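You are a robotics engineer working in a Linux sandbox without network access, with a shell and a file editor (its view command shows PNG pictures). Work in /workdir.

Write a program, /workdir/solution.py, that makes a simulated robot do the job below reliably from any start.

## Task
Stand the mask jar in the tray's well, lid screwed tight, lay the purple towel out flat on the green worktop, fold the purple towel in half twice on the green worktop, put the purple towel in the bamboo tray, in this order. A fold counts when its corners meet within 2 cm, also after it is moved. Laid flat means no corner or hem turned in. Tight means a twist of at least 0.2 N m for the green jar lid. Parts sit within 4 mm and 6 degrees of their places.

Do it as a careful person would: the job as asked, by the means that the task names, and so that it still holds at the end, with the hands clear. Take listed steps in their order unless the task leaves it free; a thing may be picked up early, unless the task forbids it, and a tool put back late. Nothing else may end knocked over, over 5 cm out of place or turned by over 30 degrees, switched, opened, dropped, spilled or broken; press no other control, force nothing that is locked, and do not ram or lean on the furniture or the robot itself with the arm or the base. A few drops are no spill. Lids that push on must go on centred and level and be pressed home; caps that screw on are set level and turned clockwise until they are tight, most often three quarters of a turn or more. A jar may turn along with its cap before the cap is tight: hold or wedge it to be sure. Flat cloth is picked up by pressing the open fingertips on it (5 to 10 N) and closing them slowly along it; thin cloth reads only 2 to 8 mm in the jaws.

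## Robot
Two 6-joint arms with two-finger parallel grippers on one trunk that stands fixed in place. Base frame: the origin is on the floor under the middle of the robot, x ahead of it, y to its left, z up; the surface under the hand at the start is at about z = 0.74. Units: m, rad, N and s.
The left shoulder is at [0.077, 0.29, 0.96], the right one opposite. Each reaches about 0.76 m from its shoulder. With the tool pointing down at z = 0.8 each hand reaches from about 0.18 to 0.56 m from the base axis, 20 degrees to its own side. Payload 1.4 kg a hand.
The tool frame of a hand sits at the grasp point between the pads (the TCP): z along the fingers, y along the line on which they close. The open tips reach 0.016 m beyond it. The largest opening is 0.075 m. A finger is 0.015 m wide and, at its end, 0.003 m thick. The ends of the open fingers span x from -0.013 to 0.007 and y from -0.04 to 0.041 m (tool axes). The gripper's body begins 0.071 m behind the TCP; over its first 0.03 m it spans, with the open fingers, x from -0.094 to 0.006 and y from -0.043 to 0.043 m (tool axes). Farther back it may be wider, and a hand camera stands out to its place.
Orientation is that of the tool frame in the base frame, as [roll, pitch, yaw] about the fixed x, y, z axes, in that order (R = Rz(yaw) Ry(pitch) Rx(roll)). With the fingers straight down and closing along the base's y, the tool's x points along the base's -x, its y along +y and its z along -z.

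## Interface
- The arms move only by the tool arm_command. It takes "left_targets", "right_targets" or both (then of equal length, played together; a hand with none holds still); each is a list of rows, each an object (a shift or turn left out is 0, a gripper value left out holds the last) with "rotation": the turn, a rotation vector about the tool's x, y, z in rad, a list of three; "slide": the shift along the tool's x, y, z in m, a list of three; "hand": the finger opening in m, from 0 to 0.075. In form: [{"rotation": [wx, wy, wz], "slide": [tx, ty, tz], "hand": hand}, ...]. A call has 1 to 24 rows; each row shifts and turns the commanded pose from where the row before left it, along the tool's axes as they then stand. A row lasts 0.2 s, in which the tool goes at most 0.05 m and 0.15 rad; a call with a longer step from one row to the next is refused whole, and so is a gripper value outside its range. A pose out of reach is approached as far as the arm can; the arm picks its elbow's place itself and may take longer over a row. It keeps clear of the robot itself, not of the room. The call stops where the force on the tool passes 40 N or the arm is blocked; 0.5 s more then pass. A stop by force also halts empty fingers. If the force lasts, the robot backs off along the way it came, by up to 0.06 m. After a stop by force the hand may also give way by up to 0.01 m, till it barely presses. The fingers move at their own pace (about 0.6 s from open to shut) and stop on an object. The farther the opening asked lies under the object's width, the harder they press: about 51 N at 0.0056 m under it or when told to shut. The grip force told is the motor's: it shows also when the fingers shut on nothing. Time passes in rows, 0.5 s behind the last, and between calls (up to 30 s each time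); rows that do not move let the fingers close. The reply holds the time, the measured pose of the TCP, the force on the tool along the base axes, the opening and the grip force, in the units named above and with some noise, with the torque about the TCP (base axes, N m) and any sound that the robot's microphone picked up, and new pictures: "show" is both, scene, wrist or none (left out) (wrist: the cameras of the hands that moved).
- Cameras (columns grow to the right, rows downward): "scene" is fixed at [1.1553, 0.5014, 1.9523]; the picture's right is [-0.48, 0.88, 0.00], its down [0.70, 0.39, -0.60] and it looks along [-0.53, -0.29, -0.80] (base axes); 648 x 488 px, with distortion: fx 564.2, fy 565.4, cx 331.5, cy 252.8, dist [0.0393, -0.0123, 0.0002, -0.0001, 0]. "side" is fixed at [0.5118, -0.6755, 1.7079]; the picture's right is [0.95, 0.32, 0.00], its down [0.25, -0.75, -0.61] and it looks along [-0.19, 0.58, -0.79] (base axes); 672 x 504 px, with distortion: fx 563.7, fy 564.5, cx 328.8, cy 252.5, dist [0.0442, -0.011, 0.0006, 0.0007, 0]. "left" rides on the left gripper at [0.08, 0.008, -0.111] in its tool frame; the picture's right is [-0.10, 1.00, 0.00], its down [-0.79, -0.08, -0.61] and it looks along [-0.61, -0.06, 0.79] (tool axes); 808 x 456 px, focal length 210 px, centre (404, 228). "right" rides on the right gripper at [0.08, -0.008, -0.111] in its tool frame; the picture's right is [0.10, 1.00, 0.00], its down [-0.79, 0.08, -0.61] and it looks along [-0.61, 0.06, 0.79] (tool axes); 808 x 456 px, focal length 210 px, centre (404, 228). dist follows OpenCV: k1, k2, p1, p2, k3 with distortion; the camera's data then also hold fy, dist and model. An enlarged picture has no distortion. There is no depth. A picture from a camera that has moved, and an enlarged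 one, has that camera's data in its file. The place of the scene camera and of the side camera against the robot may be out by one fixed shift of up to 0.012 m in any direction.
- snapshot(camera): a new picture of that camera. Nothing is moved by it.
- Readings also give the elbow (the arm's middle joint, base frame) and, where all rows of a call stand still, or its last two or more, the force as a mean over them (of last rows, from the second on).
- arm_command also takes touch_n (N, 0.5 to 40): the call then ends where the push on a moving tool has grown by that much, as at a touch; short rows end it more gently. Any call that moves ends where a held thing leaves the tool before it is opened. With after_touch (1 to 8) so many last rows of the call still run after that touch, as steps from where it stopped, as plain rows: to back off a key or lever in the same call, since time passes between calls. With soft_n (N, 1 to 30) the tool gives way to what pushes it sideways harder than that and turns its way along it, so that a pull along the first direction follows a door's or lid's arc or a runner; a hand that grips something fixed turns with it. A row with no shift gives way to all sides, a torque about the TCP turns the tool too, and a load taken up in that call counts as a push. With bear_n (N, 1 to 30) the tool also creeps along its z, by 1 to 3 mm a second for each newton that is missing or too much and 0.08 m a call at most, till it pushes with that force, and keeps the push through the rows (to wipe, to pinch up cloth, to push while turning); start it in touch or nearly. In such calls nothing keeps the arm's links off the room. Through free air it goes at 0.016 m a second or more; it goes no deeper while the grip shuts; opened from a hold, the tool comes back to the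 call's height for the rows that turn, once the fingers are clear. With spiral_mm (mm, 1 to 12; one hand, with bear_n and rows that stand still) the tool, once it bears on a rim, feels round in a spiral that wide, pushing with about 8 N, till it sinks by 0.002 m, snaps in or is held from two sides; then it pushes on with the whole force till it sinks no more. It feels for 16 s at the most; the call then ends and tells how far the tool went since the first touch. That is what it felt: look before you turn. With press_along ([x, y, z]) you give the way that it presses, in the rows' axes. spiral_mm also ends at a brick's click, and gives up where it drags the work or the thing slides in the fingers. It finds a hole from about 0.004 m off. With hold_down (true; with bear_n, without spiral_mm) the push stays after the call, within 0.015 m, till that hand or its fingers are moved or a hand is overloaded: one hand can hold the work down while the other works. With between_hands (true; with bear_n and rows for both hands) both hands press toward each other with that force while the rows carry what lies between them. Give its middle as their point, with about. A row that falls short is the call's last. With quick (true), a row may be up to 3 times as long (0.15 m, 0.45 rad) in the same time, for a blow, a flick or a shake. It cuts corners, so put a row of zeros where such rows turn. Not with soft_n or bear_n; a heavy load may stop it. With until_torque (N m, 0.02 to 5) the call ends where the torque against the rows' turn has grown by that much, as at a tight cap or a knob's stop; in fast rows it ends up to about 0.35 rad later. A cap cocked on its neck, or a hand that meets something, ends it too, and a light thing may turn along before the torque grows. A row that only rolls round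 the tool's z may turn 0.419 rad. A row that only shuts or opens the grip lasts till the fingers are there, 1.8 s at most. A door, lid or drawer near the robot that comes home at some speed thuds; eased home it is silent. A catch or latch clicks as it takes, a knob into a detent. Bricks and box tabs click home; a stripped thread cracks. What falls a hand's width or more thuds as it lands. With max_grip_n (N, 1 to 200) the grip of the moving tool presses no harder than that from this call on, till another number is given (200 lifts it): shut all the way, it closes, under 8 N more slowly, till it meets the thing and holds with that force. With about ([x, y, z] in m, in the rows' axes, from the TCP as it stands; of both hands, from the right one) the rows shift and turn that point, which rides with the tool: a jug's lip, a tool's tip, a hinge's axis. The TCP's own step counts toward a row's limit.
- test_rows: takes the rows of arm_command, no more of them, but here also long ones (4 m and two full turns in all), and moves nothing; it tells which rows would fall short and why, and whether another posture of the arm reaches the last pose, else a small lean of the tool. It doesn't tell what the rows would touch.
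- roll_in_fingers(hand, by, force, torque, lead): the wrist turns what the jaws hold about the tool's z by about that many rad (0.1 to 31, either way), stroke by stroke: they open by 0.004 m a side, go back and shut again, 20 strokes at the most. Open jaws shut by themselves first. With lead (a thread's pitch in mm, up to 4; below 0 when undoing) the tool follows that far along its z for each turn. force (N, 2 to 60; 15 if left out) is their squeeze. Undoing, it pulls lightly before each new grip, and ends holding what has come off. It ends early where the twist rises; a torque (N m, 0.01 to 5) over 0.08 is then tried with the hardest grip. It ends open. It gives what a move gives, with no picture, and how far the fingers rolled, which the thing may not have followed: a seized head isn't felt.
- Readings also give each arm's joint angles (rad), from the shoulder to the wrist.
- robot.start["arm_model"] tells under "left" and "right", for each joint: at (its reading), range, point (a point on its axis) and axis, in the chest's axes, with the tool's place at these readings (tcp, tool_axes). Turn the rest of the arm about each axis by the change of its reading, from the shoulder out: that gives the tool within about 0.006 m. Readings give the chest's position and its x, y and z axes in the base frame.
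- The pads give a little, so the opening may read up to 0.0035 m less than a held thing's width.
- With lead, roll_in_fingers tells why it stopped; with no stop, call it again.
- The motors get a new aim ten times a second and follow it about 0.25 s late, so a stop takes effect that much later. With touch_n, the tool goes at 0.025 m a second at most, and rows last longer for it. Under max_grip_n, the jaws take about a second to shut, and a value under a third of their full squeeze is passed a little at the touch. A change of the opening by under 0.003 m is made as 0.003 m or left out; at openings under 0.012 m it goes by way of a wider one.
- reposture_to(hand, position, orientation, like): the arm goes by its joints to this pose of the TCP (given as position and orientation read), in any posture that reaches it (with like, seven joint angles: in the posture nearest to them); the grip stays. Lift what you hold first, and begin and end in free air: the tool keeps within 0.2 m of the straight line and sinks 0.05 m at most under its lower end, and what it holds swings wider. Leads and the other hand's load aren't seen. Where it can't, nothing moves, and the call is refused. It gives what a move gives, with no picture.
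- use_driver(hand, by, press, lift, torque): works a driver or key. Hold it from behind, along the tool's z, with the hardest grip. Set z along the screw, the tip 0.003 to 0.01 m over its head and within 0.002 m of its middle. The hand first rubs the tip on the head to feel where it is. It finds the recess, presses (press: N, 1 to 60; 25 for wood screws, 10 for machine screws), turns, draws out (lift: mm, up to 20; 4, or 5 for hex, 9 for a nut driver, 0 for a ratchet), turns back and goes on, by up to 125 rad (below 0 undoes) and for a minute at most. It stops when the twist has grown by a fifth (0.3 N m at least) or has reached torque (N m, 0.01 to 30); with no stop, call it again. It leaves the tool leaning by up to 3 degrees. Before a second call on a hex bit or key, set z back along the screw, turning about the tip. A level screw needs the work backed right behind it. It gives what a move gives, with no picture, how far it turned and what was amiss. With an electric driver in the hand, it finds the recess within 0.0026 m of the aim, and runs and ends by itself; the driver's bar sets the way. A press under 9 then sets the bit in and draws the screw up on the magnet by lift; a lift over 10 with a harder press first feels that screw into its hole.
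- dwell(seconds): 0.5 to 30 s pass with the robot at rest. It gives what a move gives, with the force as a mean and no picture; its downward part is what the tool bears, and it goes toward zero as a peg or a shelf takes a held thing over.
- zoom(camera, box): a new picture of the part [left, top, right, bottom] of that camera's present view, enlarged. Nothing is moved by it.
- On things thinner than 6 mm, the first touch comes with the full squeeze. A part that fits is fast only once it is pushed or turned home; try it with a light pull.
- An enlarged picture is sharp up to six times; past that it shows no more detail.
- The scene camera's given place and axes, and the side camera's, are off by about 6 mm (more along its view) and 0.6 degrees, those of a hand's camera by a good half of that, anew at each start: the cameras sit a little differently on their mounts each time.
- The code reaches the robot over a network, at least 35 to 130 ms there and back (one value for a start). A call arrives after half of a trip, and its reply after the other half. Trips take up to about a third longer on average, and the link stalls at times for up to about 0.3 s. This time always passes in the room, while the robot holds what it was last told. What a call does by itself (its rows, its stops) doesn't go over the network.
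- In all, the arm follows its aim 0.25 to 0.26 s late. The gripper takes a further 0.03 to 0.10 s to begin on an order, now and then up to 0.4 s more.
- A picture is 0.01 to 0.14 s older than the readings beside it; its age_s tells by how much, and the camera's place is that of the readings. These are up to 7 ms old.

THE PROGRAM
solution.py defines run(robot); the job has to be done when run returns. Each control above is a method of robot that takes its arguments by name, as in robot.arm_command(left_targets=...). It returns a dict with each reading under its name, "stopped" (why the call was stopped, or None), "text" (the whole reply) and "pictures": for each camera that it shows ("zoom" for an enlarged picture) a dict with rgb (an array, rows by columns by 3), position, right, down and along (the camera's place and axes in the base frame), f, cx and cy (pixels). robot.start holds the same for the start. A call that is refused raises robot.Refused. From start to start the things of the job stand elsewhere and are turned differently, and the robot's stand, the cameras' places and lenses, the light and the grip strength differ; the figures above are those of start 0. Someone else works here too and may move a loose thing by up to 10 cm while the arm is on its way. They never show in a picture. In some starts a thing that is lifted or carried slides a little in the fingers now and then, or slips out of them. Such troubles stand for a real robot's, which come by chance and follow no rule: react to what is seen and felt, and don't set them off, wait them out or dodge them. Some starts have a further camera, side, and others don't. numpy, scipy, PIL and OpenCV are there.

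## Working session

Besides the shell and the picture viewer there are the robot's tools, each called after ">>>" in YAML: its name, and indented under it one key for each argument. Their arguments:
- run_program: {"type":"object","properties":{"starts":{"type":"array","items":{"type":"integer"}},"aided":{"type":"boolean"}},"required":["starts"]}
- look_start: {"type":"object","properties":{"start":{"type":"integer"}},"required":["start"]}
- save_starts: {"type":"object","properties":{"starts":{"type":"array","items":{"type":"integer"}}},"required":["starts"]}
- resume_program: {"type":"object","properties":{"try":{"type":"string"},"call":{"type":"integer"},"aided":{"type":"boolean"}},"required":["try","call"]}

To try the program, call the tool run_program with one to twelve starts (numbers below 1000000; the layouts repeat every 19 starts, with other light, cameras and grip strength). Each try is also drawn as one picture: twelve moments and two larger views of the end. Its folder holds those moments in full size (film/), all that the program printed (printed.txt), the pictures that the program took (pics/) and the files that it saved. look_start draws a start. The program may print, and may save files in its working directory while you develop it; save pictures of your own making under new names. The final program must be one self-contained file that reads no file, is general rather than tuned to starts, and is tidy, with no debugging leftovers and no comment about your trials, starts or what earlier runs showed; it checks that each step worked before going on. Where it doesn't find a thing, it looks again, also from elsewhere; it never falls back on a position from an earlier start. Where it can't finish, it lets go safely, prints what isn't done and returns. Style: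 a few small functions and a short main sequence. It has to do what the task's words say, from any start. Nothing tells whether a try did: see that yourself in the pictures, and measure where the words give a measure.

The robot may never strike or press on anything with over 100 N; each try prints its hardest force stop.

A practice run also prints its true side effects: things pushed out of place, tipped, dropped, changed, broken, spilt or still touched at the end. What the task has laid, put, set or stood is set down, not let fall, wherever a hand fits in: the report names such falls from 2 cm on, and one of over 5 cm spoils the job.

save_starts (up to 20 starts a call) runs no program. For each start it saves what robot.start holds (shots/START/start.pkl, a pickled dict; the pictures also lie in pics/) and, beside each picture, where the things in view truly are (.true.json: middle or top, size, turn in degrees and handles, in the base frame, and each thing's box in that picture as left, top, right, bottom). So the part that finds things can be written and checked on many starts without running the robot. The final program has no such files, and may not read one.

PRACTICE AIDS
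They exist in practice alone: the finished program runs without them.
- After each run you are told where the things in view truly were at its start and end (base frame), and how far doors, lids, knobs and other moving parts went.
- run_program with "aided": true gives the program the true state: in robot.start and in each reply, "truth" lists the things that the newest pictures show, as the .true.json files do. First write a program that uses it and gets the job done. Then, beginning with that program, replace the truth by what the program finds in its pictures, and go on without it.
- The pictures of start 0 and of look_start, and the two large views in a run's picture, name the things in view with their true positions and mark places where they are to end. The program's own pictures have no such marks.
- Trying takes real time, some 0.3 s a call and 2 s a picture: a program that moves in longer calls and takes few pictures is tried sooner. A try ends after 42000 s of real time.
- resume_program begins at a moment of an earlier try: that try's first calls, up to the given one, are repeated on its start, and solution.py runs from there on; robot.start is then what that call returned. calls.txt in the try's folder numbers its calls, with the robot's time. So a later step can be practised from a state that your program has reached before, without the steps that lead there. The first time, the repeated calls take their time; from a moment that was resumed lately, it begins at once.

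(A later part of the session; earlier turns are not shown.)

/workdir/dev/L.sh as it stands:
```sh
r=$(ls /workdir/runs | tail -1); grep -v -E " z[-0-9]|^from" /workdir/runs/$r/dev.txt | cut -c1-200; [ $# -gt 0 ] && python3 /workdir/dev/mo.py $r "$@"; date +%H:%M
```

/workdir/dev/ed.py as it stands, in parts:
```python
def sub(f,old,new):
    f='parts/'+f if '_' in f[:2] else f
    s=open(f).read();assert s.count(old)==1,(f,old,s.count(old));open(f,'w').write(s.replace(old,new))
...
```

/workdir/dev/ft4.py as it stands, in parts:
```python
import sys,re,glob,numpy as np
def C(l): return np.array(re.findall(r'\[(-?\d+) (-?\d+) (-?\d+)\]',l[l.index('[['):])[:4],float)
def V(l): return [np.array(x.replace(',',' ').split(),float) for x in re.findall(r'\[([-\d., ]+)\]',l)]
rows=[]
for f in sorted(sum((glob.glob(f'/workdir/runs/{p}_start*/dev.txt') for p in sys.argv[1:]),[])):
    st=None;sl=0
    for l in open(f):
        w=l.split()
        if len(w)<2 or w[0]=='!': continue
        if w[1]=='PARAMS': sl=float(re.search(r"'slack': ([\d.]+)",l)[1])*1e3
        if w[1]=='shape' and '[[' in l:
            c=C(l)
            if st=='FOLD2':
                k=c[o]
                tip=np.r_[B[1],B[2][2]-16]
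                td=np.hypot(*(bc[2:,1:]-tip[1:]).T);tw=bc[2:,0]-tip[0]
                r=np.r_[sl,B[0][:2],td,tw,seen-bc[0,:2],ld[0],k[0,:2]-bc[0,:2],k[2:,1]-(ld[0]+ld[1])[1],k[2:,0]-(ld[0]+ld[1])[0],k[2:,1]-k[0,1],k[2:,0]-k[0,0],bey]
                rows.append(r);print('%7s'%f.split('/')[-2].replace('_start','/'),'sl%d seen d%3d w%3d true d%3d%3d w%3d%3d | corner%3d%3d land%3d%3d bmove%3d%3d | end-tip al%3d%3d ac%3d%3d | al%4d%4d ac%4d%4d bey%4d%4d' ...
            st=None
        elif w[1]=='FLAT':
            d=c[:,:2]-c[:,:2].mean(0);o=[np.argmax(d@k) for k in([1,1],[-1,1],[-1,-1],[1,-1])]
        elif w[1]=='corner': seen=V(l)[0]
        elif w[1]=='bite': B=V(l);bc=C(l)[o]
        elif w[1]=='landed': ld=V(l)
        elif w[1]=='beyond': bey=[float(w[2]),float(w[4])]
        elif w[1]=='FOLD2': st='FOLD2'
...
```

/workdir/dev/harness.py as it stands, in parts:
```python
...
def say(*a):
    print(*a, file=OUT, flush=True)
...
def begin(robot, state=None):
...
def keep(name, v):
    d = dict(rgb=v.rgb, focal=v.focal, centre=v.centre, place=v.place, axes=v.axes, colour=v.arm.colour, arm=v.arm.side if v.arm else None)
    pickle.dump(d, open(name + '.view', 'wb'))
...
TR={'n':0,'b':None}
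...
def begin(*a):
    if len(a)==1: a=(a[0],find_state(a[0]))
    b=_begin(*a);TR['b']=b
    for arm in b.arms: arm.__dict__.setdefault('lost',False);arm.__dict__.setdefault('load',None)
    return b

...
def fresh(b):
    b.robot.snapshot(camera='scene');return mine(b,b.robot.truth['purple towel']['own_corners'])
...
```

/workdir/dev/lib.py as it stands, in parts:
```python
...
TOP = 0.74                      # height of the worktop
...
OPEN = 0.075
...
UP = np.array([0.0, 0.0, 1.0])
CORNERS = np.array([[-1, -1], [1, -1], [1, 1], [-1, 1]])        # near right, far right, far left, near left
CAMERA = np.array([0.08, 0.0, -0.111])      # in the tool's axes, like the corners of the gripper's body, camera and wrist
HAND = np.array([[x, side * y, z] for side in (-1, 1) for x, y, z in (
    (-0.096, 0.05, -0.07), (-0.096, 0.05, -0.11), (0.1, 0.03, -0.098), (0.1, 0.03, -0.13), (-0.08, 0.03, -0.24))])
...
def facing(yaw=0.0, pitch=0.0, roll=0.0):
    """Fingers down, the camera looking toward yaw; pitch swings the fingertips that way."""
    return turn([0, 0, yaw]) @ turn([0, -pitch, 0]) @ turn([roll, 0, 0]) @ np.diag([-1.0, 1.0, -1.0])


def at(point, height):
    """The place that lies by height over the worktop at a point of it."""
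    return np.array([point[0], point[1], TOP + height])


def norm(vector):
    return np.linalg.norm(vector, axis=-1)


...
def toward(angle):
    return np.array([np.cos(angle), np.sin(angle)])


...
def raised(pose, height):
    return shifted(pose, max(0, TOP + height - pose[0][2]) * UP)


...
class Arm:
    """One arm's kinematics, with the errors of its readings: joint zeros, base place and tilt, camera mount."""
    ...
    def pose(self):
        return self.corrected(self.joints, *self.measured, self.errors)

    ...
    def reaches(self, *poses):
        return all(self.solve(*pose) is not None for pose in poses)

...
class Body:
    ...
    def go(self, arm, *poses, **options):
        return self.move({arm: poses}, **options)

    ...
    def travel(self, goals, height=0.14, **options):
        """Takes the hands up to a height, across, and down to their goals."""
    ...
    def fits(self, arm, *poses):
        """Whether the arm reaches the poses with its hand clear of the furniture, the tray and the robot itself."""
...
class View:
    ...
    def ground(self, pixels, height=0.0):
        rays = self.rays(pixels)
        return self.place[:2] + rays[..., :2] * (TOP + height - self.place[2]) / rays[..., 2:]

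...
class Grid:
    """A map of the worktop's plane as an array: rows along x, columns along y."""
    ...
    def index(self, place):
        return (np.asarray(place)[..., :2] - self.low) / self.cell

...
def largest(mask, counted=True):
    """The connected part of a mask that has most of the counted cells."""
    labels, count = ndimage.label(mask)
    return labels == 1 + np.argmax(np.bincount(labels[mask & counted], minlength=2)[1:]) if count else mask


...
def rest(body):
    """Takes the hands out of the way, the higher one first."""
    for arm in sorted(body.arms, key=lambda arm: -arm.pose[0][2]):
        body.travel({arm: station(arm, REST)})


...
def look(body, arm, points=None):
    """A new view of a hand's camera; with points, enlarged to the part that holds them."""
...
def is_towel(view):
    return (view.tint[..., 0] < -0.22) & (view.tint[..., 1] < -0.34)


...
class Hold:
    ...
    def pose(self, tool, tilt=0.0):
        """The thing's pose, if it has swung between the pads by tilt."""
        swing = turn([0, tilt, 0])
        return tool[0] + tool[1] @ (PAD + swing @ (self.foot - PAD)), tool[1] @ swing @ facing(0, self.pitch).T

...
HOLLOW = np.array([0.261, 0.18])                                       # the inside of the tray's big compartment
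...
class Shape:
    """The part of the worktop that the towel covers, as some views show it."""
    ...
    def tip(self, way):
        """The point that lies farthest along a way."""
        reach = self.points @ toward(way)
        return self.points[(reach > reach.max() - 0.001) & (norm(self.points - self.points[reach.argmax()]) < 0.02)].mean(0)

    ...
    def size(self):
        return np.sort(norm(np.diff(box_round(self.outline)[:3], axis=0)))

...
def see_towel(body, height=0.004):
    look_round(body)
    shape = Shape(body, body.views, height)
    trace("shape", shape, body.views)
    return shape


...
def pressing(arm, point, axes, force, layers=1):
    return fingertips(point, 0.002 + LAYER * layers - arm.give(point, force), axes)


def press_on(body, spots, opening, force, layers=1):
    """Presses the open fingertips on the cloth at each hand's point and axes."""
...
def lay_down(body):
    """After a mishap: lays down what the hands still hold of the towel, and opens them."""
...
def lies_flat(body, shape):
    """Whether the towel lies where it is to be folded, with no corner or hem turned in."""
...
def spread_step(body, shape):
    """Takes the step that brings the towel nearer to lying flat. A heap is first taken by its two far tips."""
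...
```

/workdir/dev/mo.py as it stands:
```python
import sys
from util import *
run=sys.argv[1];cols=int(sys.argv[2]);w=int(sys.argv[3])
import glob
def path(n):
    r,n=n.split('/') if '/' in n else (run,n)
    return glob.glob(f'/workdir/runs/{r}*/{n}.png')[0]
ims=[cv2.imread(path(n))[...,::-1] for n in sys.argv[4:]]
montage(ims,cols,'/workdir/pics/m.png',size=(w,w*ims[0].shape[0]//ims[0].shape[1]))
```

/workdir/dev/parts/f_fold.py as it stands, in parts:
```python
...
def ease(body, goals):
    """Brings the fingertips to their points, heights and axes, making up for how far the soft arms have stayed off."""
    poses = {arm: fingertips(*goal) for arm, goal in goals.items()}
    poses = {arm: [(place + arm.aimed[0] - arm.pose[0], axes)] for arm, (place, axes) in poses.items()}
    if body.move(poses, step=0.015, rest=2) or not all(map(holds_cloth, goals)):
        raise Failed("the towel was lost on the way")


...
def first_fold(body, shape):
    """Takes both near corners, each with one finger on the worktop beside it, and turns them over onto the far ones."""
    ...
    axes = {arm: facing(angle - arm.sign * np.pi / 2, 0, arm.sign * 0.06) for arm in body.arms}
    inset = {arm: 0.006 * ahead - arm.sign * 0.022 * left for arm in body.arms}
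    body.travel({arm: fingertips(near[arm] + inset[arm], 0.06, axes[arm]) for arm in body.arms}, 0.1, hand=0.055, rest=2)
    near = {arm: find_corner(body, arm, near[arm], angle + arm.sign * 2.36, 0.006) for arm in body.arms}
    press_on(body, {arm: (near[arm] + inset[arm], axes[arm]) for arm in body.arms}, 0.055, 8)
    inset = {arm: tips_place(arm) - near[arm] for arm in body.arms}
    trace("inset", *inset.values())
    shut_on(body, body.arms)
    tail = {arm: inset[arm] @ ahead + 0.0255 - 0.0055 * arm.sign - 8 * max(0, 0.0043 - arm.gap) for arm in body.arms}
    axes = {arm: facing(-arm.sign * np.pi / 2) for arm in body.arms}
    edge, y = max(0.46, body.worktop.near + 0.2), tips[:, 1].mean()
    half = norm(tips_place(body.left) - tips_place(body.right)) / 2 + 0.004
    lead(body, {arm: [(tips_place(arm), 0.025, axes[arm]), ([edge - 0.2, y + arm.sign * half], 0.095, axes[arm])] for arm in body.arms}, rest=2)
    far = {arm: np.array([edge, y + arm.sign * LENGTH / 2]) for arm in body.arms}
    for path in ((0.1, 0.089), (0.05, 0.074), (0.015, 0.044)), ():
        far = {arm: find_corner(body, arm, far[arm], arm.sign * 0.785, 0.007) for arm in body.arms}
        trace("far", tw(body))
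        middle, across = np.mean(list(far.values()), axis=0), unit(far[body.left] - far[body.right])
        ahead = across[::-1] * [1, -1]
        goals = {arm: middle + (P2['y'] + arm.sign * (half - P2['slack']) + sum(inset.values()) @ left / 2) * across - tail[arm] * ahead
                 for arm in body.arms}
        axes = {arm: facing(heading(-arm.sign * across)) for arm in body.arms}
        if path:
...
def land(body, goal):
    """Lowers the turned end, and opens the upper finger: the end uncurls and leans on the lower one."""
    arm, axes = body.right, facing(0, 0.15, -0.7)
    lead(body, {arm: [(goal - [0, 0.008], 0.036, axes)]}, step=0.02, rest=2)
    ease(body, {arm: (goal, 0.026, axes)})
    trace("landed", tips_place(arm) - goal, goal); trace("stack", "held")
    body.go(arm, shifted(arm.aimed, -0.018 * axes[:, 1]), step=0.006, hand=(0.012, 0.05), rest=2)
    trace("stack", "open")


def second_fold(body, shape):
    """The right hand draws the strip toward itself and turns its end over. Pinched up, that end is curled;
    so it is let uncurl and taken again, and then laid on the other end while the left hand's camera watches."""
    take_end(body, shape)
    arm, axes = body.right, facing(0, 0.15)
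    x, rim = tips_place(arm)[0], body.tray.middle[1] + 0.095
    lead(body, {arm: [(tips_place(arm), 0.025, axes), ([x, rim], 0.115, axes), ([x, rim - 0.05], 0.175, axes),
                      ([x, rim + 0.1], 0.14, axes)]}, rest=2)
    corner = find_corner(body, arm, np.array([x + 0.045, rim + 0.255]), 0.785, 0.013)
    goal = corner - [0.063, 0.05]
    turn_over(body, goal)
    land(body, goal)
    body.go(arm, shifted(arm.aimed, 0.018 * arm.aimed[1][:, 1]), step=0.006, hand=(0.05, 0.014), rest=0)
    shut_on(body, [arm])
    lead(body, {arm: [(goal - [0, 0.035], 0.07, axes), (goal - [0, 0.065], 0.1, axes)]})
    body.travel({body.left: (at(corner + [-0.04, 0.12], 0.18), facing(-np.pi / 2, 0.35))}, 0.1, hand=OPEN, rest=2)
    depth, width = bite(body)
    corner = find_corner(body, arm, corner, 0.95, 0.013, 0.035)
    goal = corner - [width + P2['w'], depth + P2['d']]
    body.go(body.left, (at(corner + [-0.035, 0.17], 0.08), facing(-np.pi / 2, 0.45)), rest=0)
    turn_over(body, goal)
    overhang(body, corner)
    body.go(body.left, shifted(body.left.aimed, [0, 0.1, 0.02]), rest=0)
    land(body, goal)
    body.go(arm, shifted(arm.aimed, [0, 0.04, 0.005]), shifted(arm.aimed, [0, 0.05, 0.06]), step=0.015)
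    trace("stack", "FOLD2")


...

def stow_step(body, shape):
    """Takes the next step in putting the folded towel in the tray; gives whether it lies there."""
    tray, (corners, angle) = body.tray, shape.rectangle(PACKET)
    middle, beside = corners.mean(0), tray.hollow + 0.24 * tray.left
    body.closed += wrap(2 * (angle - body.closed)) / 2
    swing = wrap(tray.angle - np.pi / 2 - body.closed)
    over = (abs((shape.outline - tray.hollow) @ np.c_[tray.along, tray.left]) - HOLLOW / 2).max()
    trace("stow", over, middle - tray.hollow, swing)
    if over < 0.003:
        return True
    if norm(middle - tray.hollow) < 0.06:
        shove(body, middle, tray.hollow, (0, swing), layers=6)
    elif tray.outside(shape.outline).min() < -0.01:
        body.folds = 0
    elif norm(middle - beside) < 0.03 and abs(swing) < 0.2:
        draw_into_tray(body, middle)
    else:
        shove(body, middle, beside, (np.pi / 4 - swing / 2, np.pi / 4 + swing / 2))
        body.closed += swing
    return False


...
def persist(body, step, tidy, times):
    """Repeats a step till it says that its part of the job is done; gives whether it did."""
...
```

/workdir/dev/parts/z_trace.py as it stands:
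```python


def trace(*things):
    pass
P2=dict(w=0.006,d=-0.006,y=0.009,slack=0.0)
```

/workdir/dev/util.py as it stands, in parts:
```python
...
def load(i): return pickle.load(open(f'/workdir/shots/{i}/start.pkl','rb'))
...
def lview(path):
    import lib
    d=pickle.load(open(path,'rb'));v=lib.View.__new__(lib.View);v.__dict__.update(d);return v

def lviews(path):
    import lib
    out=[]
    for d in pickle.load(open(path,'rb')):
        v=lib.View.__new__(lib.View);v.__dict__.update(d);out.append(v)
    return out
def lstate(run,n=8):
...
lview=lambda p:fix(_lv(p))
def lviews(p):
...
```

```bash
cd /workdir/dev; cat > /tmp/t.py <<'E'
from lib import *
import pickle
s=pickle.load(open('/workdir/shots/0/start.pkl','rb'));L=Arm('left',s);R=Arm('right',s);print(L.limits.round(2).tolist())
def best(arm,c,view,dist,tipz):
    out=None
    for p in np.arange(.9,-.1,-.05):
        for dy in sorted(np.arange(-.8,.81,.2),key=abs):
            axes=facing(view+dy,p);h=tipz+.127*np.cos(p)-.08*np.sin(p);pose=(at(c-dist*toward(view),h)-axes@CAMERA,axes)
            if arm.reaches(pose): return '%.2f/%.1f/%.2f'%(p,dy,(pose[0]+HAND@axes.T)[:,0].min())
for c in([.47,-.04],[.47,.13],[.5,.05]):
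    print(c,[(v,best(L,np.array(c),v,.21,.02)) for v in(-.3,-.5,-.8,-1.2)])
print('tray')
for c in([.2,-.35],[.2,-.2],[.34,-.35],[.34,-.2]):
    print(c,[(v,best(L,np.array(c),v,.22,.05),best(R,np.array(c),v,.22,.05)) for v in(-1.9,-2.3,-2.7)])
E
PYTHONPATH=. python3 /tmp/t.py
```

```text
Traceback (most recent call last):
  File "/tmp/t.py", line 1, in <module>
    from lib import *
  File "/workdir/dev/lib.py", line 6, in <module>
    import cv2
ModuleNotFoundError: No module named 'cv2'
```

```bash
cd /workdir/dev; head -12 util.py; PYTHONPATH=.:$PYTHONPATH python3 /tmp/t.py
```

```text
import json,pickle,numpy as np,cv2
def load(i): return pickle.load(open(f'/workdir/shots/{i}/start.pkl','rb'))
def truth(i):
    d={}
    for c in ['scene','side','left','right']:
        try: t=json.load(open(f'/workdir/shots/{i}/pics/000_{c}.true.json'))
        except FileNotFoundError: continue
        for k in t['things']: d.setdefault(k['name'],k)
    return d
def proj(p,X):
    X=np.atleast_2d(np.asarray(X,float))-np.asarray(p['position'])
    x=X@np.asarray(p['right']);y=X@np.asarray(p['down']);z=X@np.asarray(p['along'])
[[-2.58, 3.02], [-1.54, 2.06], [0.03, 3.05], [-1.54, 1.54], [0.03, 3.11], [-2.06, 2.06]]
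[0.47, -0.04] [(-0.3, '0.90/-0.0/0.23'), (-0.5, '0.90/-0.0/0.25'), (-0.8, '0.90/-0.0/0.28'), (-1.2, '0.90/-0.0/0.36')]
[0.47, 0.13] [(-0.3, '0.90/-0.0/0.23'), (-0.5, '0.90/-0.0/0.25'), (-0.8, '0.90/-0.0/0.28'), (-1.2, '0.90/-0.0/0.36')]
[0.5, 0.05] [(-0.3, '0.90/-0.0/0.26'), (-0.5, '0.90/-0.0/0.28'), (-0.8, '0.90/-0.0/0.31'), (-1.2, '0.90/-0.0/0.39')]
tray
[0.2, -0.35] [(-1.9, '0.90/-0.0/0.18', '0.90/0.6/0.23'), (-2.3, '0.10/-0.8/0.17', '0.90/0.8/0.30'), (-2.7, None, '0.75/0.8/0.30')]
[0.2, -0.2] [(-1.9, '0.90/-0.0/0.18', '0.70/0.8/0.23'), (-2.3, '0.90/-0.0/0.22', '0.25/0.8/0.31'), (-2.7, '0.90/0.2/0.26', '0.20/-0.8/0.21')]
[0.34, -0.35] [(-1.9, None, '0.90/0.4/0.37'), (-2.3, None, '0.90/0.8/0.44'), (-2.7, None, '0.75/0.8/0.44')]
[0.34, -0.2] [(-1.9, '0.90/-0.0/0.32', '0.90/0.8/0.37'), (-2.3, '0.90/0.4/0.39', '0.65/0.8/0.45'), (-2.7, None, None)]
```

```bash
cd /workdir/dev; cp -r parts parts_102; cat > /tmp/e.py <<'E'
from ed import *
sub('f_fold.py',"+ 0.0255 - 0.0055 * arm.sign - 8","+ P2['tail'] - P2['lr'] * arm.sign - 8")
sub('f_fold.py',"for path in ((0.1, 0.089), (0.05, 0.074), (0.015, 0.044)), ():","for path in P2['path'], ():")
sub('f_fold.py',"goal = corner - [0.063, 0.05]","goal = corner - [0.06, P2['first']]")
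sub('f_fold.py',"""    ease(body, {arm: (goal, 0.026, axes)})
""","""    for height in 0.031, 0.026:
        ease(body, {arm: (goal, height, axes)})
""")
sub('f_fold.py','''def stow_step(''','''def square_against_wall(body, shape):
    """Crossing the rim draws the lowest layer out; the tray's wall pushes it back."""
    arm, tray, axes = body.right, body.tray, facing(body.tray.angle + np.pi / 2)
    middle, gap = shape.points.mean(0), HOLLOW[1] / 2 - ((shape.outline - tray.hollow) @ tray.left).max()
    way = np.array([middle, middle + (gap + 0.03) * tray.left, tray.hollow - 0.005 * tray.left]) - 0.02 * tray.left
    press_on(body, {arm: (way[0], axes)}, OPEN, 5, layers=6)
    for point in way[1:]:
        body.go(arm, pressing(arm, point, axes, 5, layers=6), step=0.01)
        trace("stack", "WALL")
    body.go(arm, raised(arm.aimed, 0.08))


def stow_step(''')
open('parts/z_trace.py','w').write('''

def trace(*things):
    pass
P2=dict(w=0.0,d=-0.001,y=0.009,slack=0.002,tail=.0245,lr=.003,first=.05,path=((0.1, 0.089), (0.05, 0.074), (0.015, 0.044)))
''')
E
cp /tmp/e.py e_.py; python3 e_.py
cat > exp76.py <<'E'
Q=dict(cycles=3)
def peer(b,arm,c,view,tipz,name,top=.8,dist=.21):
    for p in np.arange(top,-.31,-.1):
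        for dy in sorted(np.arange(-.8,.81,.2),key=abs):
            if .1<abs(dy)<.5: continue
            axes=facing(view+dy,p);h=tipz+.127*np.cos(p)-.08*np.sin(p);pose=(at(c-dist*toward(view),h)-axes@CAMERA,axes)
            if arm.reaches(pose,raised(pose,.1)) and b.fits(arm,raised(pose,.1),pose):
                b.travel({arm:pose},0.07,hand=OPEN,rest=2)
                v=look(b,arm,[at(c+.035*k,z) for k in CORNERS for z in(0,.04)]);name=f'{name}_{b.robot.n}';keep(name,v);cv2.imwrite(name+'.png',v.rgb[::-1,::-1,::-1])
                pickle.dump((c,fresh(b)[TR['ord']]),open(name+'.true','wb'));return
    say(name,'no reach')
def lay(b,tag):
    c=fresh(b)[TR['ord']];say(b.robot.n,'LAY',tag,np.round((c-TOP*UP)*1e3).astype(int).tolist());return c
def cycle(b):
    def spread_(b):
        TR['shape']=shape=see_towel(b)
        if lies_flat(b,shape): return True
        spread_step(b,shape)
    if not persist(b,spread_,lay_down,14): return
    trace('FLAT');d=fresh(b)[:,:2];TR['ord']=[np.argmax(d@k) for k in([1,1],[-1,1],[-1,-1],[1,-1])]
    first_fold(b,TR['shape']);b.folds=1;c=lay(b,'F1')
    for v in(-.45,-1.15): peer(b,b.left,c[:2,:2].mean(0),v,.02,'f1')
    second_fold(b,see_towel(b,.008));b.folds,b.closed=2,np.pi;c=lay(b,'F2');rest(b)
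    for v in(-.4,-.8,-1.2): peer(b,b.left,c[:,:2].mean(0),v,.02,'f2')
    for i in range(4):
        shape=see_towel(b,.015)
        if norm(shape.points.mean(0)-b.tray.hollow)<.06: break
        stow_step(b,shape)
    else: return
    lay(b,'IN');square_against_wall(b,shape);c=lay(b,'SQ');shape=see_towel(b,.015);say('size',shape.size()*1e3)
    c=c[:,:2].mean(0)
    peer(b,b.right,c,-2.7,.05,'ta');peer(b,b.right,c,-2.3,.05,'tb',.5);peer(b,b.right,c,-1.9,.05,'tc',.2)
PATHS=[((0.1,0.089),(0.05,0.074),(0.015,0.044)),((0.09,0.095),(0.04,0.083),(0.005,0.06)),((0.08,0.1),(0.03,0.09),(0.0,0.072))]
def run(robot):
    import traceback
    t=time.time();b=begin(robot);k=Q.get('k',int(abs(b.left.errors[1])*1e6))
    if not b.tight: say('JAR DONE',persist(b,jar_step,put_back,16))
    for i in range(Q['cycles']):
        P2.update(path=PATHS[(k+i)%3],first=(.05,.035)[(k//3+i)%2]);say(b.robot.n,'PARAMS',(k+i)%3,P2)
        try: cycle(b)
        except Failed as e:
            say('CYCLE FAILED',e)
            with suppress(Failed): lay_down(b)
        except Exception: say(traceback.format_exc());break
        b.folds=0;b.tried=[]
        if b.robot.n>720: break
    say('wall',time.time()-t,b.reply['t'])
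E
python3 q.py exp76.py "cycles=1,k=5"
```

```text
(no output)
```

>>> resume_program:
  try: "102_start9"
  call: 244
  aided: true

```text
start 9: the program ran to its end; ended at 619 s after 137 calls; force stops 0; side effects: none; picture: runs/112_start9/film.png
truly, at the start (base frame, m): mask jar middle [0.371, 0.307, 0.764], turned 146.0 degrees; green jar lid middle [0.294, 0.088, 0.747], turned -149.0 degrees; purple towel middle [0.428, 0.023, 0.763], its own corners [[0.337, -0.041, 0.743], [0.503, -0.078, 0.743], [0.504, 0.11, 0.756], [0.35, -0.041, 0.781]], 26% lying open; green worktop top [0.485, -0.062, 0.74], turned -90.0 degrees; tray top [0.351, -0.397, 0.745], turned -90.0 degrees; bamboo tray middle [0.387, -0.397, 0.753], turned -90.0 degrees; tester wipe middle [0.454, 0.467, 0.804], its own corners [[0.423, 0.5, 0.803], [0.425, 0.44, 0.803], [0.485, 0.434, 0.803], [0.483, 0.494, 0.803]], 100% lying open; compact lid middle [0.355, 0.52, 0.814], turned to -0.0 degrees (shut 0.0, open 115.0); blush compact middle [0.355, 0.52, 0.805], turned -90.0 degrees
truly, at the end (base frame, m): mask jar middle [0.519, -0.397, 0.769], turned 6.0 degrees; green jar lid middle [0.519, -0.397, 0.791], turned -111.0 degrees; purple towel middle [0.353, -0.394, 0.758], its own corners [[0.245, -0.321, 0.76], [0.262, -0.348, 0.77], [0.253, -0.33, 0.748], [0.248, -0.322, 0.754]], 28% lying open; green worktop top [0.485, -0.062, 0.74], turned -90.0 degrees; tray top [0.35, -0.397, 0.745], turned -90.0 degrees; bamboo tray middle [0.386, -0.397, 0.753], turned -90.0 degrees; compact lid middle [0.355, 0.52, 0.814], turned to -0.0 degrees (shut 0.0, open 115.0); blush compact middle [0.355, 0.52, 0.805], turned -90.0 degrees; tester wipe middle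 [0.454, 0.467, 0.804], its own corners [[0.423, 0.5, 0.803], [0.425, 0.44, 0.803], [0.485, 0.434, 0.803], [0.483, 0.494, 0.803]], 100% lying open; stray mascara middle [0.445, 0.58, 0.86], turned 0.0 degrees; tester brush middle [0.388, 0.637, 0.808], turned 86.0 degrees; tester brush middle [0.388, 0.677, 0.808], turned 86.0 degrees; glass cloth middle [0.588, 0.538, 0.803], its own corners [[0.509, 0.61, 0.804], [0.517, 0.462, 0.803], [0.664, 0.467, 0.803], [0.656, 0.615, 0.803]], 100% lying open
truly, parts that move: compact lid turns from 0 (shut) to 115 (open) degrees: -0 at the start, -0 to -0 on the way, -0 at the end; shaker cup turns from 0 (shut) to 360 (open) degrees: -0 at the start, -0 to -0 on the way, -0 at the end
```

```bash
cd /workdir/dev; bash L.sh | grep -v -E "corner|shape"; ls /workdir/runs/112_start9/*.true | tail -9
```

```text
244 PARAMS 2 {'w': 0.0, 'd': -0.001, 'y': 0.009, 'slack': 0.002, 'tail': 0.0245, 'lr': 0.003, 'first': 0.035, 'path': ((0.08, 0.1), (0.03, 0.09), (0.0, 0.072))}
247 survey 0 [1.5 2.2 6.2 2.5] [42.  23.5]
247 FLAT
255 inset [  9.3 -25. ] [ 9.5 23.5]
256 pinch l [339 215 17] [0.1 0.0 -1.57] Fz 2.3 gap 4.6 r [332 -165 18] [0.09 0.0 1.57] Fz 2.7 gap 4.3
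261 far [[266 -188 97] [472 -188 3] [469 246 3] [264 241 95]] open 0.81 top 111
266 far [[430 -177 77] [472 -188 3] [471 246 3] [435 246 75]] open 0.45 top 91
267 landed [0.8 1.3] [3.1 1.7] [[434 -175 34] [472 -188 3] [470 246 3] [438 254 32]] open 0.45 top 47
269 open top-bottom R/L [-50, 10] z [3, 17] [-11, 9] z [3, 41] at [472, -189] [460, 255]
271 FOLD1 top-bottom R/L [42, 11] z [3, 3] [31, 9] z [3, 3] at [472, -189] [502, 255]
272 LAY F1 [[470, 246, 3], [502, 255, 3], [514, -178, 3], [472, -189, 3]]
289 pinch r [462 -167 18] [0.17 0.16 0.03] Fz 10.7 gap 7.8
296 landed [4.4 1.7] [480.4 -75.9]
297 held at [520, -56] along [13, 20, -8, -24] across [6, -25, -9, 29] z [3, 3, 68, 32] spread 70
299 open at [522, -52] along [9, 16, -6, -19] across [7, -24, -14, 31] z [3, 3, 51, 54] spread 65
301 pinch r [483 -62 45] [0.37 -0.53 -0.06] Fz 0.8 gap 5.1
305 bite [ 24.1  48.1 100.9] [ 480.3 -142.6] r [478 -142 113] [0.15 -0.01 -0.0] Fz 0.4 gap 5.1 [[528 -145 117] [489 -145 121] [515 -44 3] [546 -37 3]] open 0.29 top 121
311 beyond -8.2 true -7.1
315 landed [5. 4.] [494.3 -62.3]
316 held at [522, -43] along [8, 16, -14, -10] across [9, -23, -13, 27] z [3, 3, 58, 52] spread 55
318 open at [526, -40] along [4, 12, -8, -9] across [13, -18, -18, 22] z [3, 3, 44, 47] spread 45
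320 FOLD2 at [526, -32] along [-4, 4, 3, -4] across [14, -18, -17, 21] z [3, 3, 9, 29] spread 39
321 LAY F2 [[513, -35, 3], [544, -27, 3], [543, -28, 9], [506, -35, 29]]
338 stow 0.29 [131.  265.5] 1.57
344 SHOVED at [242, -97] along [-2, 3, 1, -3] across [14, -19, -17, 22] z [3, 3, 9, 27] spread 40
347 stow 0.23 [ 16.5 231.5] -4.371e-08
350 pinch r [320 -216 24] [-0.0 0.22 -0.01] Fz 9.0 gap 12.4
351 drawn r [314 -432 53] [-0.0 0.0 -0.1] Fz 0.0 gap 8.9
354 END at [238, -331] along [0, 4, 6, -10] across [3, -11, -11, 18] z [8, 13, 19, 29] spread 33
358 LAY IN [[238, -334, 8], [234, -320, 13], [232, -320, 19], [248, -349, 29]]
362 WALL at [237, -318] along [-1, 4, 6, -9] across [-2, -6, -6, 13] z [8, 13, 19, 52] spread 24
364 WALL at [235, -333] along [-1, 4, 7, -10] across [-1, -9, -9, 18] z [8, 14, 20, 30] spread 32
366 LAY SQ [[236, -332, 8], [231, -324, 14], [228, -323, 20], [245, -350, 30]]
size [153.1 227.5]
wall 438.1891088485718 618.5
08:18
/workdir/runs/112_start9/c307.true
/workdir/runs/112_start9/f1_275.true
/workdir/runs/112_start9/f1_279.true
/workdir/runs/112_start9/f2_326.true
/workdir/runs/112_start9/f2_330.true
/workdir/runs/112_start9/f2_334.true
/workdir/runs/112_start9/ta_372.true
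/workdir/runs/112_start9/tb_376.true
/workdir/runs/112_start9/tc_380.true
```

```bash
cd /workdir/dev; ls /workdir/runs/112_start9/c2*.png | xargs -n1 basename | tr '\n' ' '; python3 mo.py 112_start9 3 520 c264 c266 f1_275 f2_326 f2_330 f2_334 ta_372 tb_376 tc_380
```

```text
c251.png c253.png c259.png c261.png c264.png c266.png c286.png c292.png 
```

View /workdir/pics/m.png

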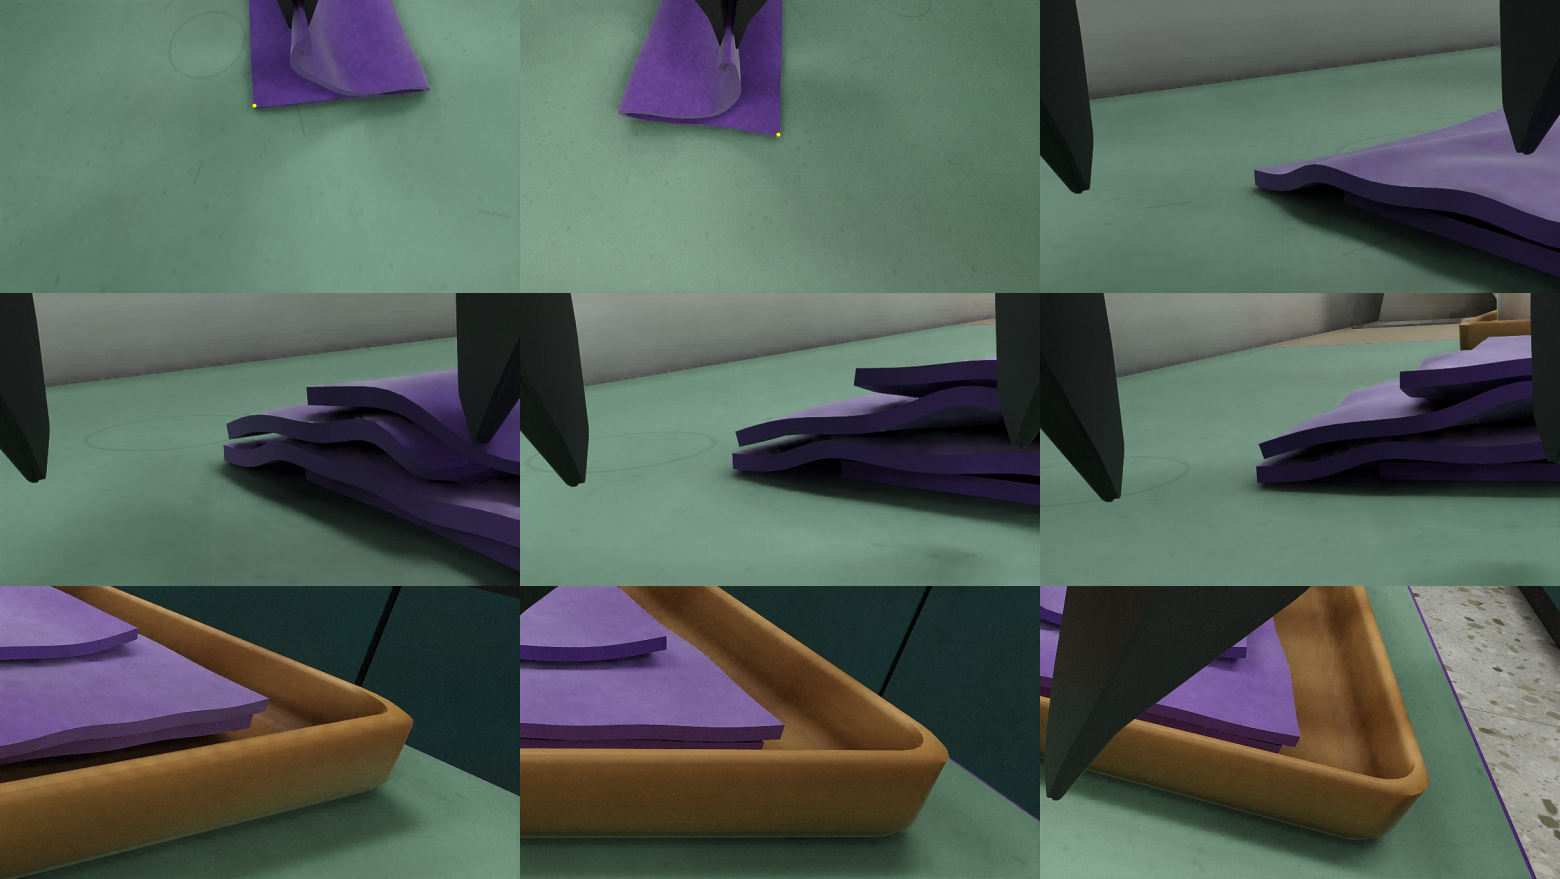

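```bash
cd /workdir/dev; grep -l "\.view" *.py | tr '\n' ' '; grep -n "def loadview\|def lv\|def load_view" -A8 *.py | head -24
```

```text
exp42.py exp43.py exp51.py exp52.py exp53.py exp55.py exp57.py exp67.py harness.py lib.py mv.py v10.py v11.py v13.py v24.py v27.py v4.py v5.py v6.py util.py:29:def lview(path):
util.py-30-    import lib
util.py-31-    d=pickle.load(open(path,'rb'));v=lib.View.__new__(lib.View);v.__dict__.update(d);return v
util.py-32-
util.py:33:def lviews(path):
util.py-34-    import lib
util.py-35-    out=[]
util.py-36-    for d in pickle.load(open(path,'rb')):
util.py-37-        v=lib.View.__new__(lib.View);v.__dict__.update(d);out.append(v)
util.py-38-    return out
util.py-39-def lstate(run,n=8):
util.py-40-    import lib
util.py-41-    st=pickle.load(open(f'/workdir/runs/{run}/state_{n}.pkl','rb'));b=lib.Body.__new__(lib.Body)
--
util.py:54:def lviews(p):
util.py-55-    import lib
util.py-56-    vs=[fix(v) for v in _lvs(p)]
util.py-57-    if p.endswith('/views.pkl'):
util.py-58-      for s in('left','right'):
util.py-59-        c=lib.worktop_colour([v for v in vs if v.arm.side==s])
util.py-60-        for v in vs:
util.py-61-            if v.arm.side==s: v.arm.colour=c
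util.py-62-      vs.sort(key=lambda v:v.arm.side)
```

```bash
cd /workdir/dev; cat > v34.py <<'E'
import sys,re,glob,numpy as np
from util import *
from lib import *
def C(l): return np.array(re.findall(r'\[(-?\d+) (-?\d+) (-?\d+)\]',l[l.index('[['):])[:4],float)
rows=[];ims=[]
for f in sorted(sum((glob.glob(f'/workdir/runs/{p}_start*/dev.txt') for p in sys.argv[1:]),[])):
    st=None;ns=[]
    for l in open(f):
        w=l.split()
        if len(w)<2 or w[0]=='!': continue
        if w[1]=='FLAT':
            d=c[:,:2]-c[:,:2].mean(0);o=[np.argmax(d@k) for k in([1,1],[-1,1],[-1,-1],[1,-1])];R={};ns=[]
        elif w[1]=='corner': ns.append(w[0])
        elif w[1] in('FOLD1','FOLD2','END'): st=w[1]
        elif w[1]=='shape' and '[[' in l:
            c=C(l)
            if st and ns:
                R[st]=c[o]
                if st=='END' and len(R)==3:
                    out=[]
                    for n,sg in zip(ns[4:6],(1,-1)):
                        v=lview(f.replace('dev.txt',f'c{n}.view'));tip,_=pickle.load(open(f.replace('dev.txt',f'c{n}.true'),'rb'))
                        px=np.argwhere(largest(ndimage.binary_opening(is_towel(v)&v.clear,iterations=1)))[:,::-1];g=v.ground(px,.006)
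                        g=g[sg*(g-tip)[:,1]>-.03];out.append((tip[0]-g[:,0].min())*1e3)
                    a,b,e=R['FOLD1'],R['FOLD2'],R['END']
                    r=[out[0],(a[1]-a[0])[0],(e[1]-e[0])[1],out[1],(a[2]-a[3])[0],(b[2]-b[3])[0],(e[2]-e[3])[1]];rows.append(r)
                    print(f.split('/')[-2],ns[4:6],np.round(r))
            st=None
print(np.corrcoef(np.array(rows).T).round(2))
E
python3 v34.py 102 097 | sort -k4
```

```text
 [-0.25  0.6   1.   -0.07  0.17  0.01 -0.01]
 [-0.51  1.    0.6  -0.05  0.06 -0.07 -0.09]
 [ 0.06 -0.07  0.01 -0.72  0.68  1.    0.91]
 [ 0.13 -0.09 -0.01 -0.72  0.69  0.91  1.  ]]
 [ 0.11 -0.05 -0.07  1.   -0.75 -0.72 -0.72]
[[ 1.   -0.51 -0.25  0.11 -0.01  0.06  0.13]
 [-0.01  0.06  0.17 -0.75  1.    0.68  0.69]
097_start54 ['205', '207'] [134.   0.  -6. 139.  -2.  -2. -10.]
097_start76 ['253', '255'] [134.   0. -17. 137.  12.   8.   1.]
102_start6 ['361', '363'] [134.  11. -14. 139.  -3.  -6. -16.]
102_start5 ['563', '565'] [134.  18.   4. 138.   5.   4.   0.]
102_start5 ['213', '215'] [134. -10. -22. 138.  -4.  -3. -11.]
097_start48 ['449', '451'] [135.   2. -18. 128.  16.  17.   7.]
102_start7 ['665', '667'] [135.  -2. -15. 137.   3.  -8. -19.]
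102_start1 ['311', '313'] [135.  -8. -17. 133.  11.  11.   1.]
102_start15 ['257', '259'] [136.   1. -14. 137.   0.  -1.  -9.]
097_start88 ['309', '311'] [136.   4.  -7. 135.   6.   4.  -6.]
102_start2 ['606', '608'] [136.   5.  -1. 137.   5.  -1.  -8.]
102_start3 ['736', '738'] [136.  -1. -15. 138.  -2.   6.  -3.]
097_start56 ['239', '241'] [136.  -2.  -6. 139.   4.   3. -10.]
102_start15 ['439', '441'] [136.  -3. -20. 139.  -3.  -7.  -9.]
102_start5 ['773', '775'] [137.  -1. -17. 137.   1.   3.  -3.]
097_start65 ['185', '187'] [137.  -3. -10. 144. -10.  -5. -16.]
102_start15 ['671', '673'] [137.  -3. -14. 137.   4.   9.  -1.]
102_start3 ['345', '347'] [137.  -3. -24. 145.   3. -15. -23.]
102_start1 ['538', '540'] [138.   0.  -2. 138.   2.  -2. -10.]
102_start10 ['264', '266'] [138.   2.  -5. 135.   5.   1.  -7.]
097_start93 ['207', '209'] [138.   3.  -7. 138.   9.   4.  -5.]
102_start6 ['204', '206'] [138.  -1.  -1. 137.   6.  -2.  -7.]
097_start55 ['262', '264'] [138.  -1.  -8. 139.  10.   4.  -3.]
102_start9 ['483', '485'] [138.  -1. -15. 134.  11.   7.  11.]
102_start9 ['260', '262'] [139.  -1. -12. 136.   6.  -7. -12.]
102_start14 ['442', '444'] [139.  -1. -16. 133.  10.  18.  14.]
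102_start11 ['386', '388'] [139.  -1. -18. 138.  -4.  -9. -14.]
097_start50 ['374', '376'] [139.  -2. -10. 138.  13.   8.  -1.]
102_start9 ['620', '622'] [139.  -3. -16. 138.   5.   1.  -2.]
102_start10 ['763', '765'] [139.  -7. -15. 133.  15.  14.  17.]
102_start1 ['840', '842'] [139. -10. -11. 135.   5.  -1.  -4.]
102_start10 ['576', '578'] [141.  -4. -19. 137.   4.   2.  -6.]
097_start90 ['437', '439'] [141.  -7. -16. 141.  -5.  -8. -18.]
097_start52 ['326', '328'] [142.  -2.  -9. 131.  16.   9.  -1.]
102_start4 ['226', '228'] [142.  -7. -14. 138.   6.   0.  -4.]
102_start2 ['241', '243'] [142. -13. -23. 137.   1.  10.   2.]
102_start11 ['247', '249'] [144. -10. -15. 139.   2.   2.  -5.]
102_start11 ['585', '587'] [146.  -2. -10. 137.   6.  -3.  -3.]
102_start6 ['531', '533'] [147.  -4. -21. 142.  -7.  -6. -14.]
102_start5 ['354', '356'] [147.  -5. -14. 137.   4.  10.   3.]
097_start89 ['344', '346'] [148. -11. -22. 137.   6.   6.  -1.]
```

```bash
cd /workdir/dev; ls /workdir/runs/102_start9 | grep -E "308|270"; cat > v35.py <<'E'
import sys,re,glob,numpy as np
from util import *
from lib import *
def C(l): return np.array(re.findall(r'\[(-?\d+) (-?\d+) (-?\d+)\]',l[l.index('[['):])[:4],float)
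rows=[]
for f in sorted(sum((glob.glob(f'/workdir/runs/{p}_start*/dev.txt') for p in sys.argv[1:]),[])):
    st=None;run=f.split('/')[-2]
    for l in open(f):
        w=l.split()
        if len(w)<2 or w[0]=='!': continue
        if w[1]=='FLAT':
            d=c[:,:2]-c[:,:2].mean(0);o=[np.argmax(d@k) for k in([1,1],[-1,1],[-1,-1],[1,-1])]
        elif w[1] in('FOLD2',): st=w[1]
        elif w[1]=='shape' and '[[' in l:
            c=C(l)
            if st:
                k=c[o];vs=lviews(glob.glob(f.replace('dev.txt',f'[sv]{w[0]}.pkl'))[0]);b=lstate(run,int(w[0]))
                S=Shape(b,vs,.012,Grid(k[0,:2]/1e3-[.18,.28],k[0,:2]/1e3+.05,.0007));p=S.points*1e3
                q=p[abs(p[:,0]-k[0,0]+25)<12];low=k[:2,1].mean()-np.percentile(q[:,1],.3);up=k[2:,1].mean()-k[:2,1].mean()
                rows.append((low,up,2*low+up))
            st=None
rows=np.array(sorted(rows));print(rows.round().astype(int).tolist());rows=rows[abs(rows[:,1])<25];print(rows.mean(0),rows.std(0),np.polyfit(rows[:,0],rows[:,1],1))
E
python3 v35.py 102 097
```

```text
o270.png
o308.png
state_270.pkl
state_308.pkl
views_270.pkl
views_308.pklTraceback (most recent call last):
  File "/workdir/dev/v35.py", line 17, in <module>
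    k=c[o];vs=lviews(glob.glob(f.replace('dev.txt',f'[sv]{w[0]}.pkl'))[0]);b=lstate(run,int(w[0]))
                     ~~~~~~~~~~~~~~~~~~~~~~~~~~~~~~~~~~~~~~~~~~~~~~~~~^^^
IndexError: list index out of range
```

```bash
cd /workdir/dev; sed -i "s/\[sv\]{w/views_{w/" v35.py; python3 v35.py 102 097
```

```text
[[205, 8, 418], [206, 12, 425], [207, 10, 423], [208, 8, 424], [208, 10, 426], [209, 12, 431], [209, 7, 426], [209, 8, 427], [210, 8, 429], [211, 8, 430], [211, 5, 427], [211, 0, 422], [212, -2, 421], [213, 6, 431], [213, 8, 433], [214, 8, 436], [214, 6, 434], [214, 8, 437], [214, 4, 432], [214, 10, 439], [215, 4, 434], [215, 4, 433], [215, 6, 437], [216, 4, 436], [217, -6, 427], [217, 4, 438], [218, 0, 435], [218, 6, 442], [218, 2, 438], [218, 4, 440], [218, 4, 440], [218, -4, 433], [218, -4, 433], [219, -4, 433], [219, 6, 443], [219, -6, 432], [220, 0, 439], [220, -3, 436], [220, 2, 442], [221, -4, 437], [222, -16, 428], [222, -10, 434], [223, -8, 437], [223, -11, 435], [224, -40, 409], [237, -94, 380]]
[215.03597045   2.53409091 432.60603182] [4.69831703 6.54564196 5.99990007] [ -1.07754112 234.24419239]
```

```bash
cd /workdir/dev; sed -i 's/k\[2:,0\]-k\[0,0\],bey\]/k[2:,0]-k[0,0],bey[0],k[1,0]-k[0,0]]/; s/bey%4d%4d/bey%4d s%4d/' ft4.py; python3 ft4.py 102 >/dev/null; python3 - <<'E'
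import numpy as np
R=np.load('/tmp/f4.npy');np.set_printoptions(precision=2,suppress=True)
for sel in(R[:,0]<9,R[:,0]<5):
  r=R[sel];t,u,s,bey,land,w=r[:,19],r[:,20],r[:,22],r[:,21],r[:,9],r[:,2]
  for name,y in(('mean',(t+u-s)/2),('max',np.maximum(t,u)-np.maximum(s,0))):
    for X in([],[bey],[bey,land],[w],[bey,land,w],[bey,land,w,s]):
        A=np.c_[(np.ones(len(y)),*X)];k=np.linalg.lstsq(A,y,rcond=None)[0];print(len(y),name,k,(y-A@k).std().round(1))
E
python3 mo.py 102_start2 3 520 $(ls /workdir/runs/102_start2/[bl]2*.png /workdir/runs/102_start3/[bl]3*.png /workdir/runs/102_start11/[bl]4*.png | sed 's#/workdir/runs/##; s/.png//' | sort -t/ -k2.1,2.1 -s)
```

```text
33 mean [-6.33] 7.3
33 mean [-3.66  0.6 ] 6.8
33 mean [-6.58  0.48  0.55] 6.7
33 mean [45.67 -0.92] 5.8
33 mean [45.95  0.54  0.05 -0.89] 5.3
33 mean [33.24  0.24  0.29 -0.69  0.61] 4.2
33 max [-5.36] 7.6
33 max [-1.71  0.82] 6.7
33 max [-5.53  0.66  0.72] 6.4
33 max [35.16 -0.72] 6.7
33 max [31.84  0.7   0.37 -0.63] 5.7
33 max [22.48  0.48  0.54 -0.49  0.45] 5.2
19 mean [-3.11] 5.4
19 mean [0.07 0.73] 4.2
19 mean [-3.4   0.54  0.61] 4.0
19 mean [30.49 -0.61] 4.6
19 mean [15.09  0.47  0.43 -0.33] 3.8
19 mean [12.83  0.29  0.53 -0.32  0.41] 2.9
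19 max [-3.] 6.1
19 max [1.26 0.98] 4.2
19 max [-3.59  0.71  0.85] 3.7
19 max [21.8  -0.45] 5.7
19 max [-5.6   0.72  0.87  0.04] 3.7
19 max [-6.55  0.65  0.91  0.04  0.17] 3.6
```

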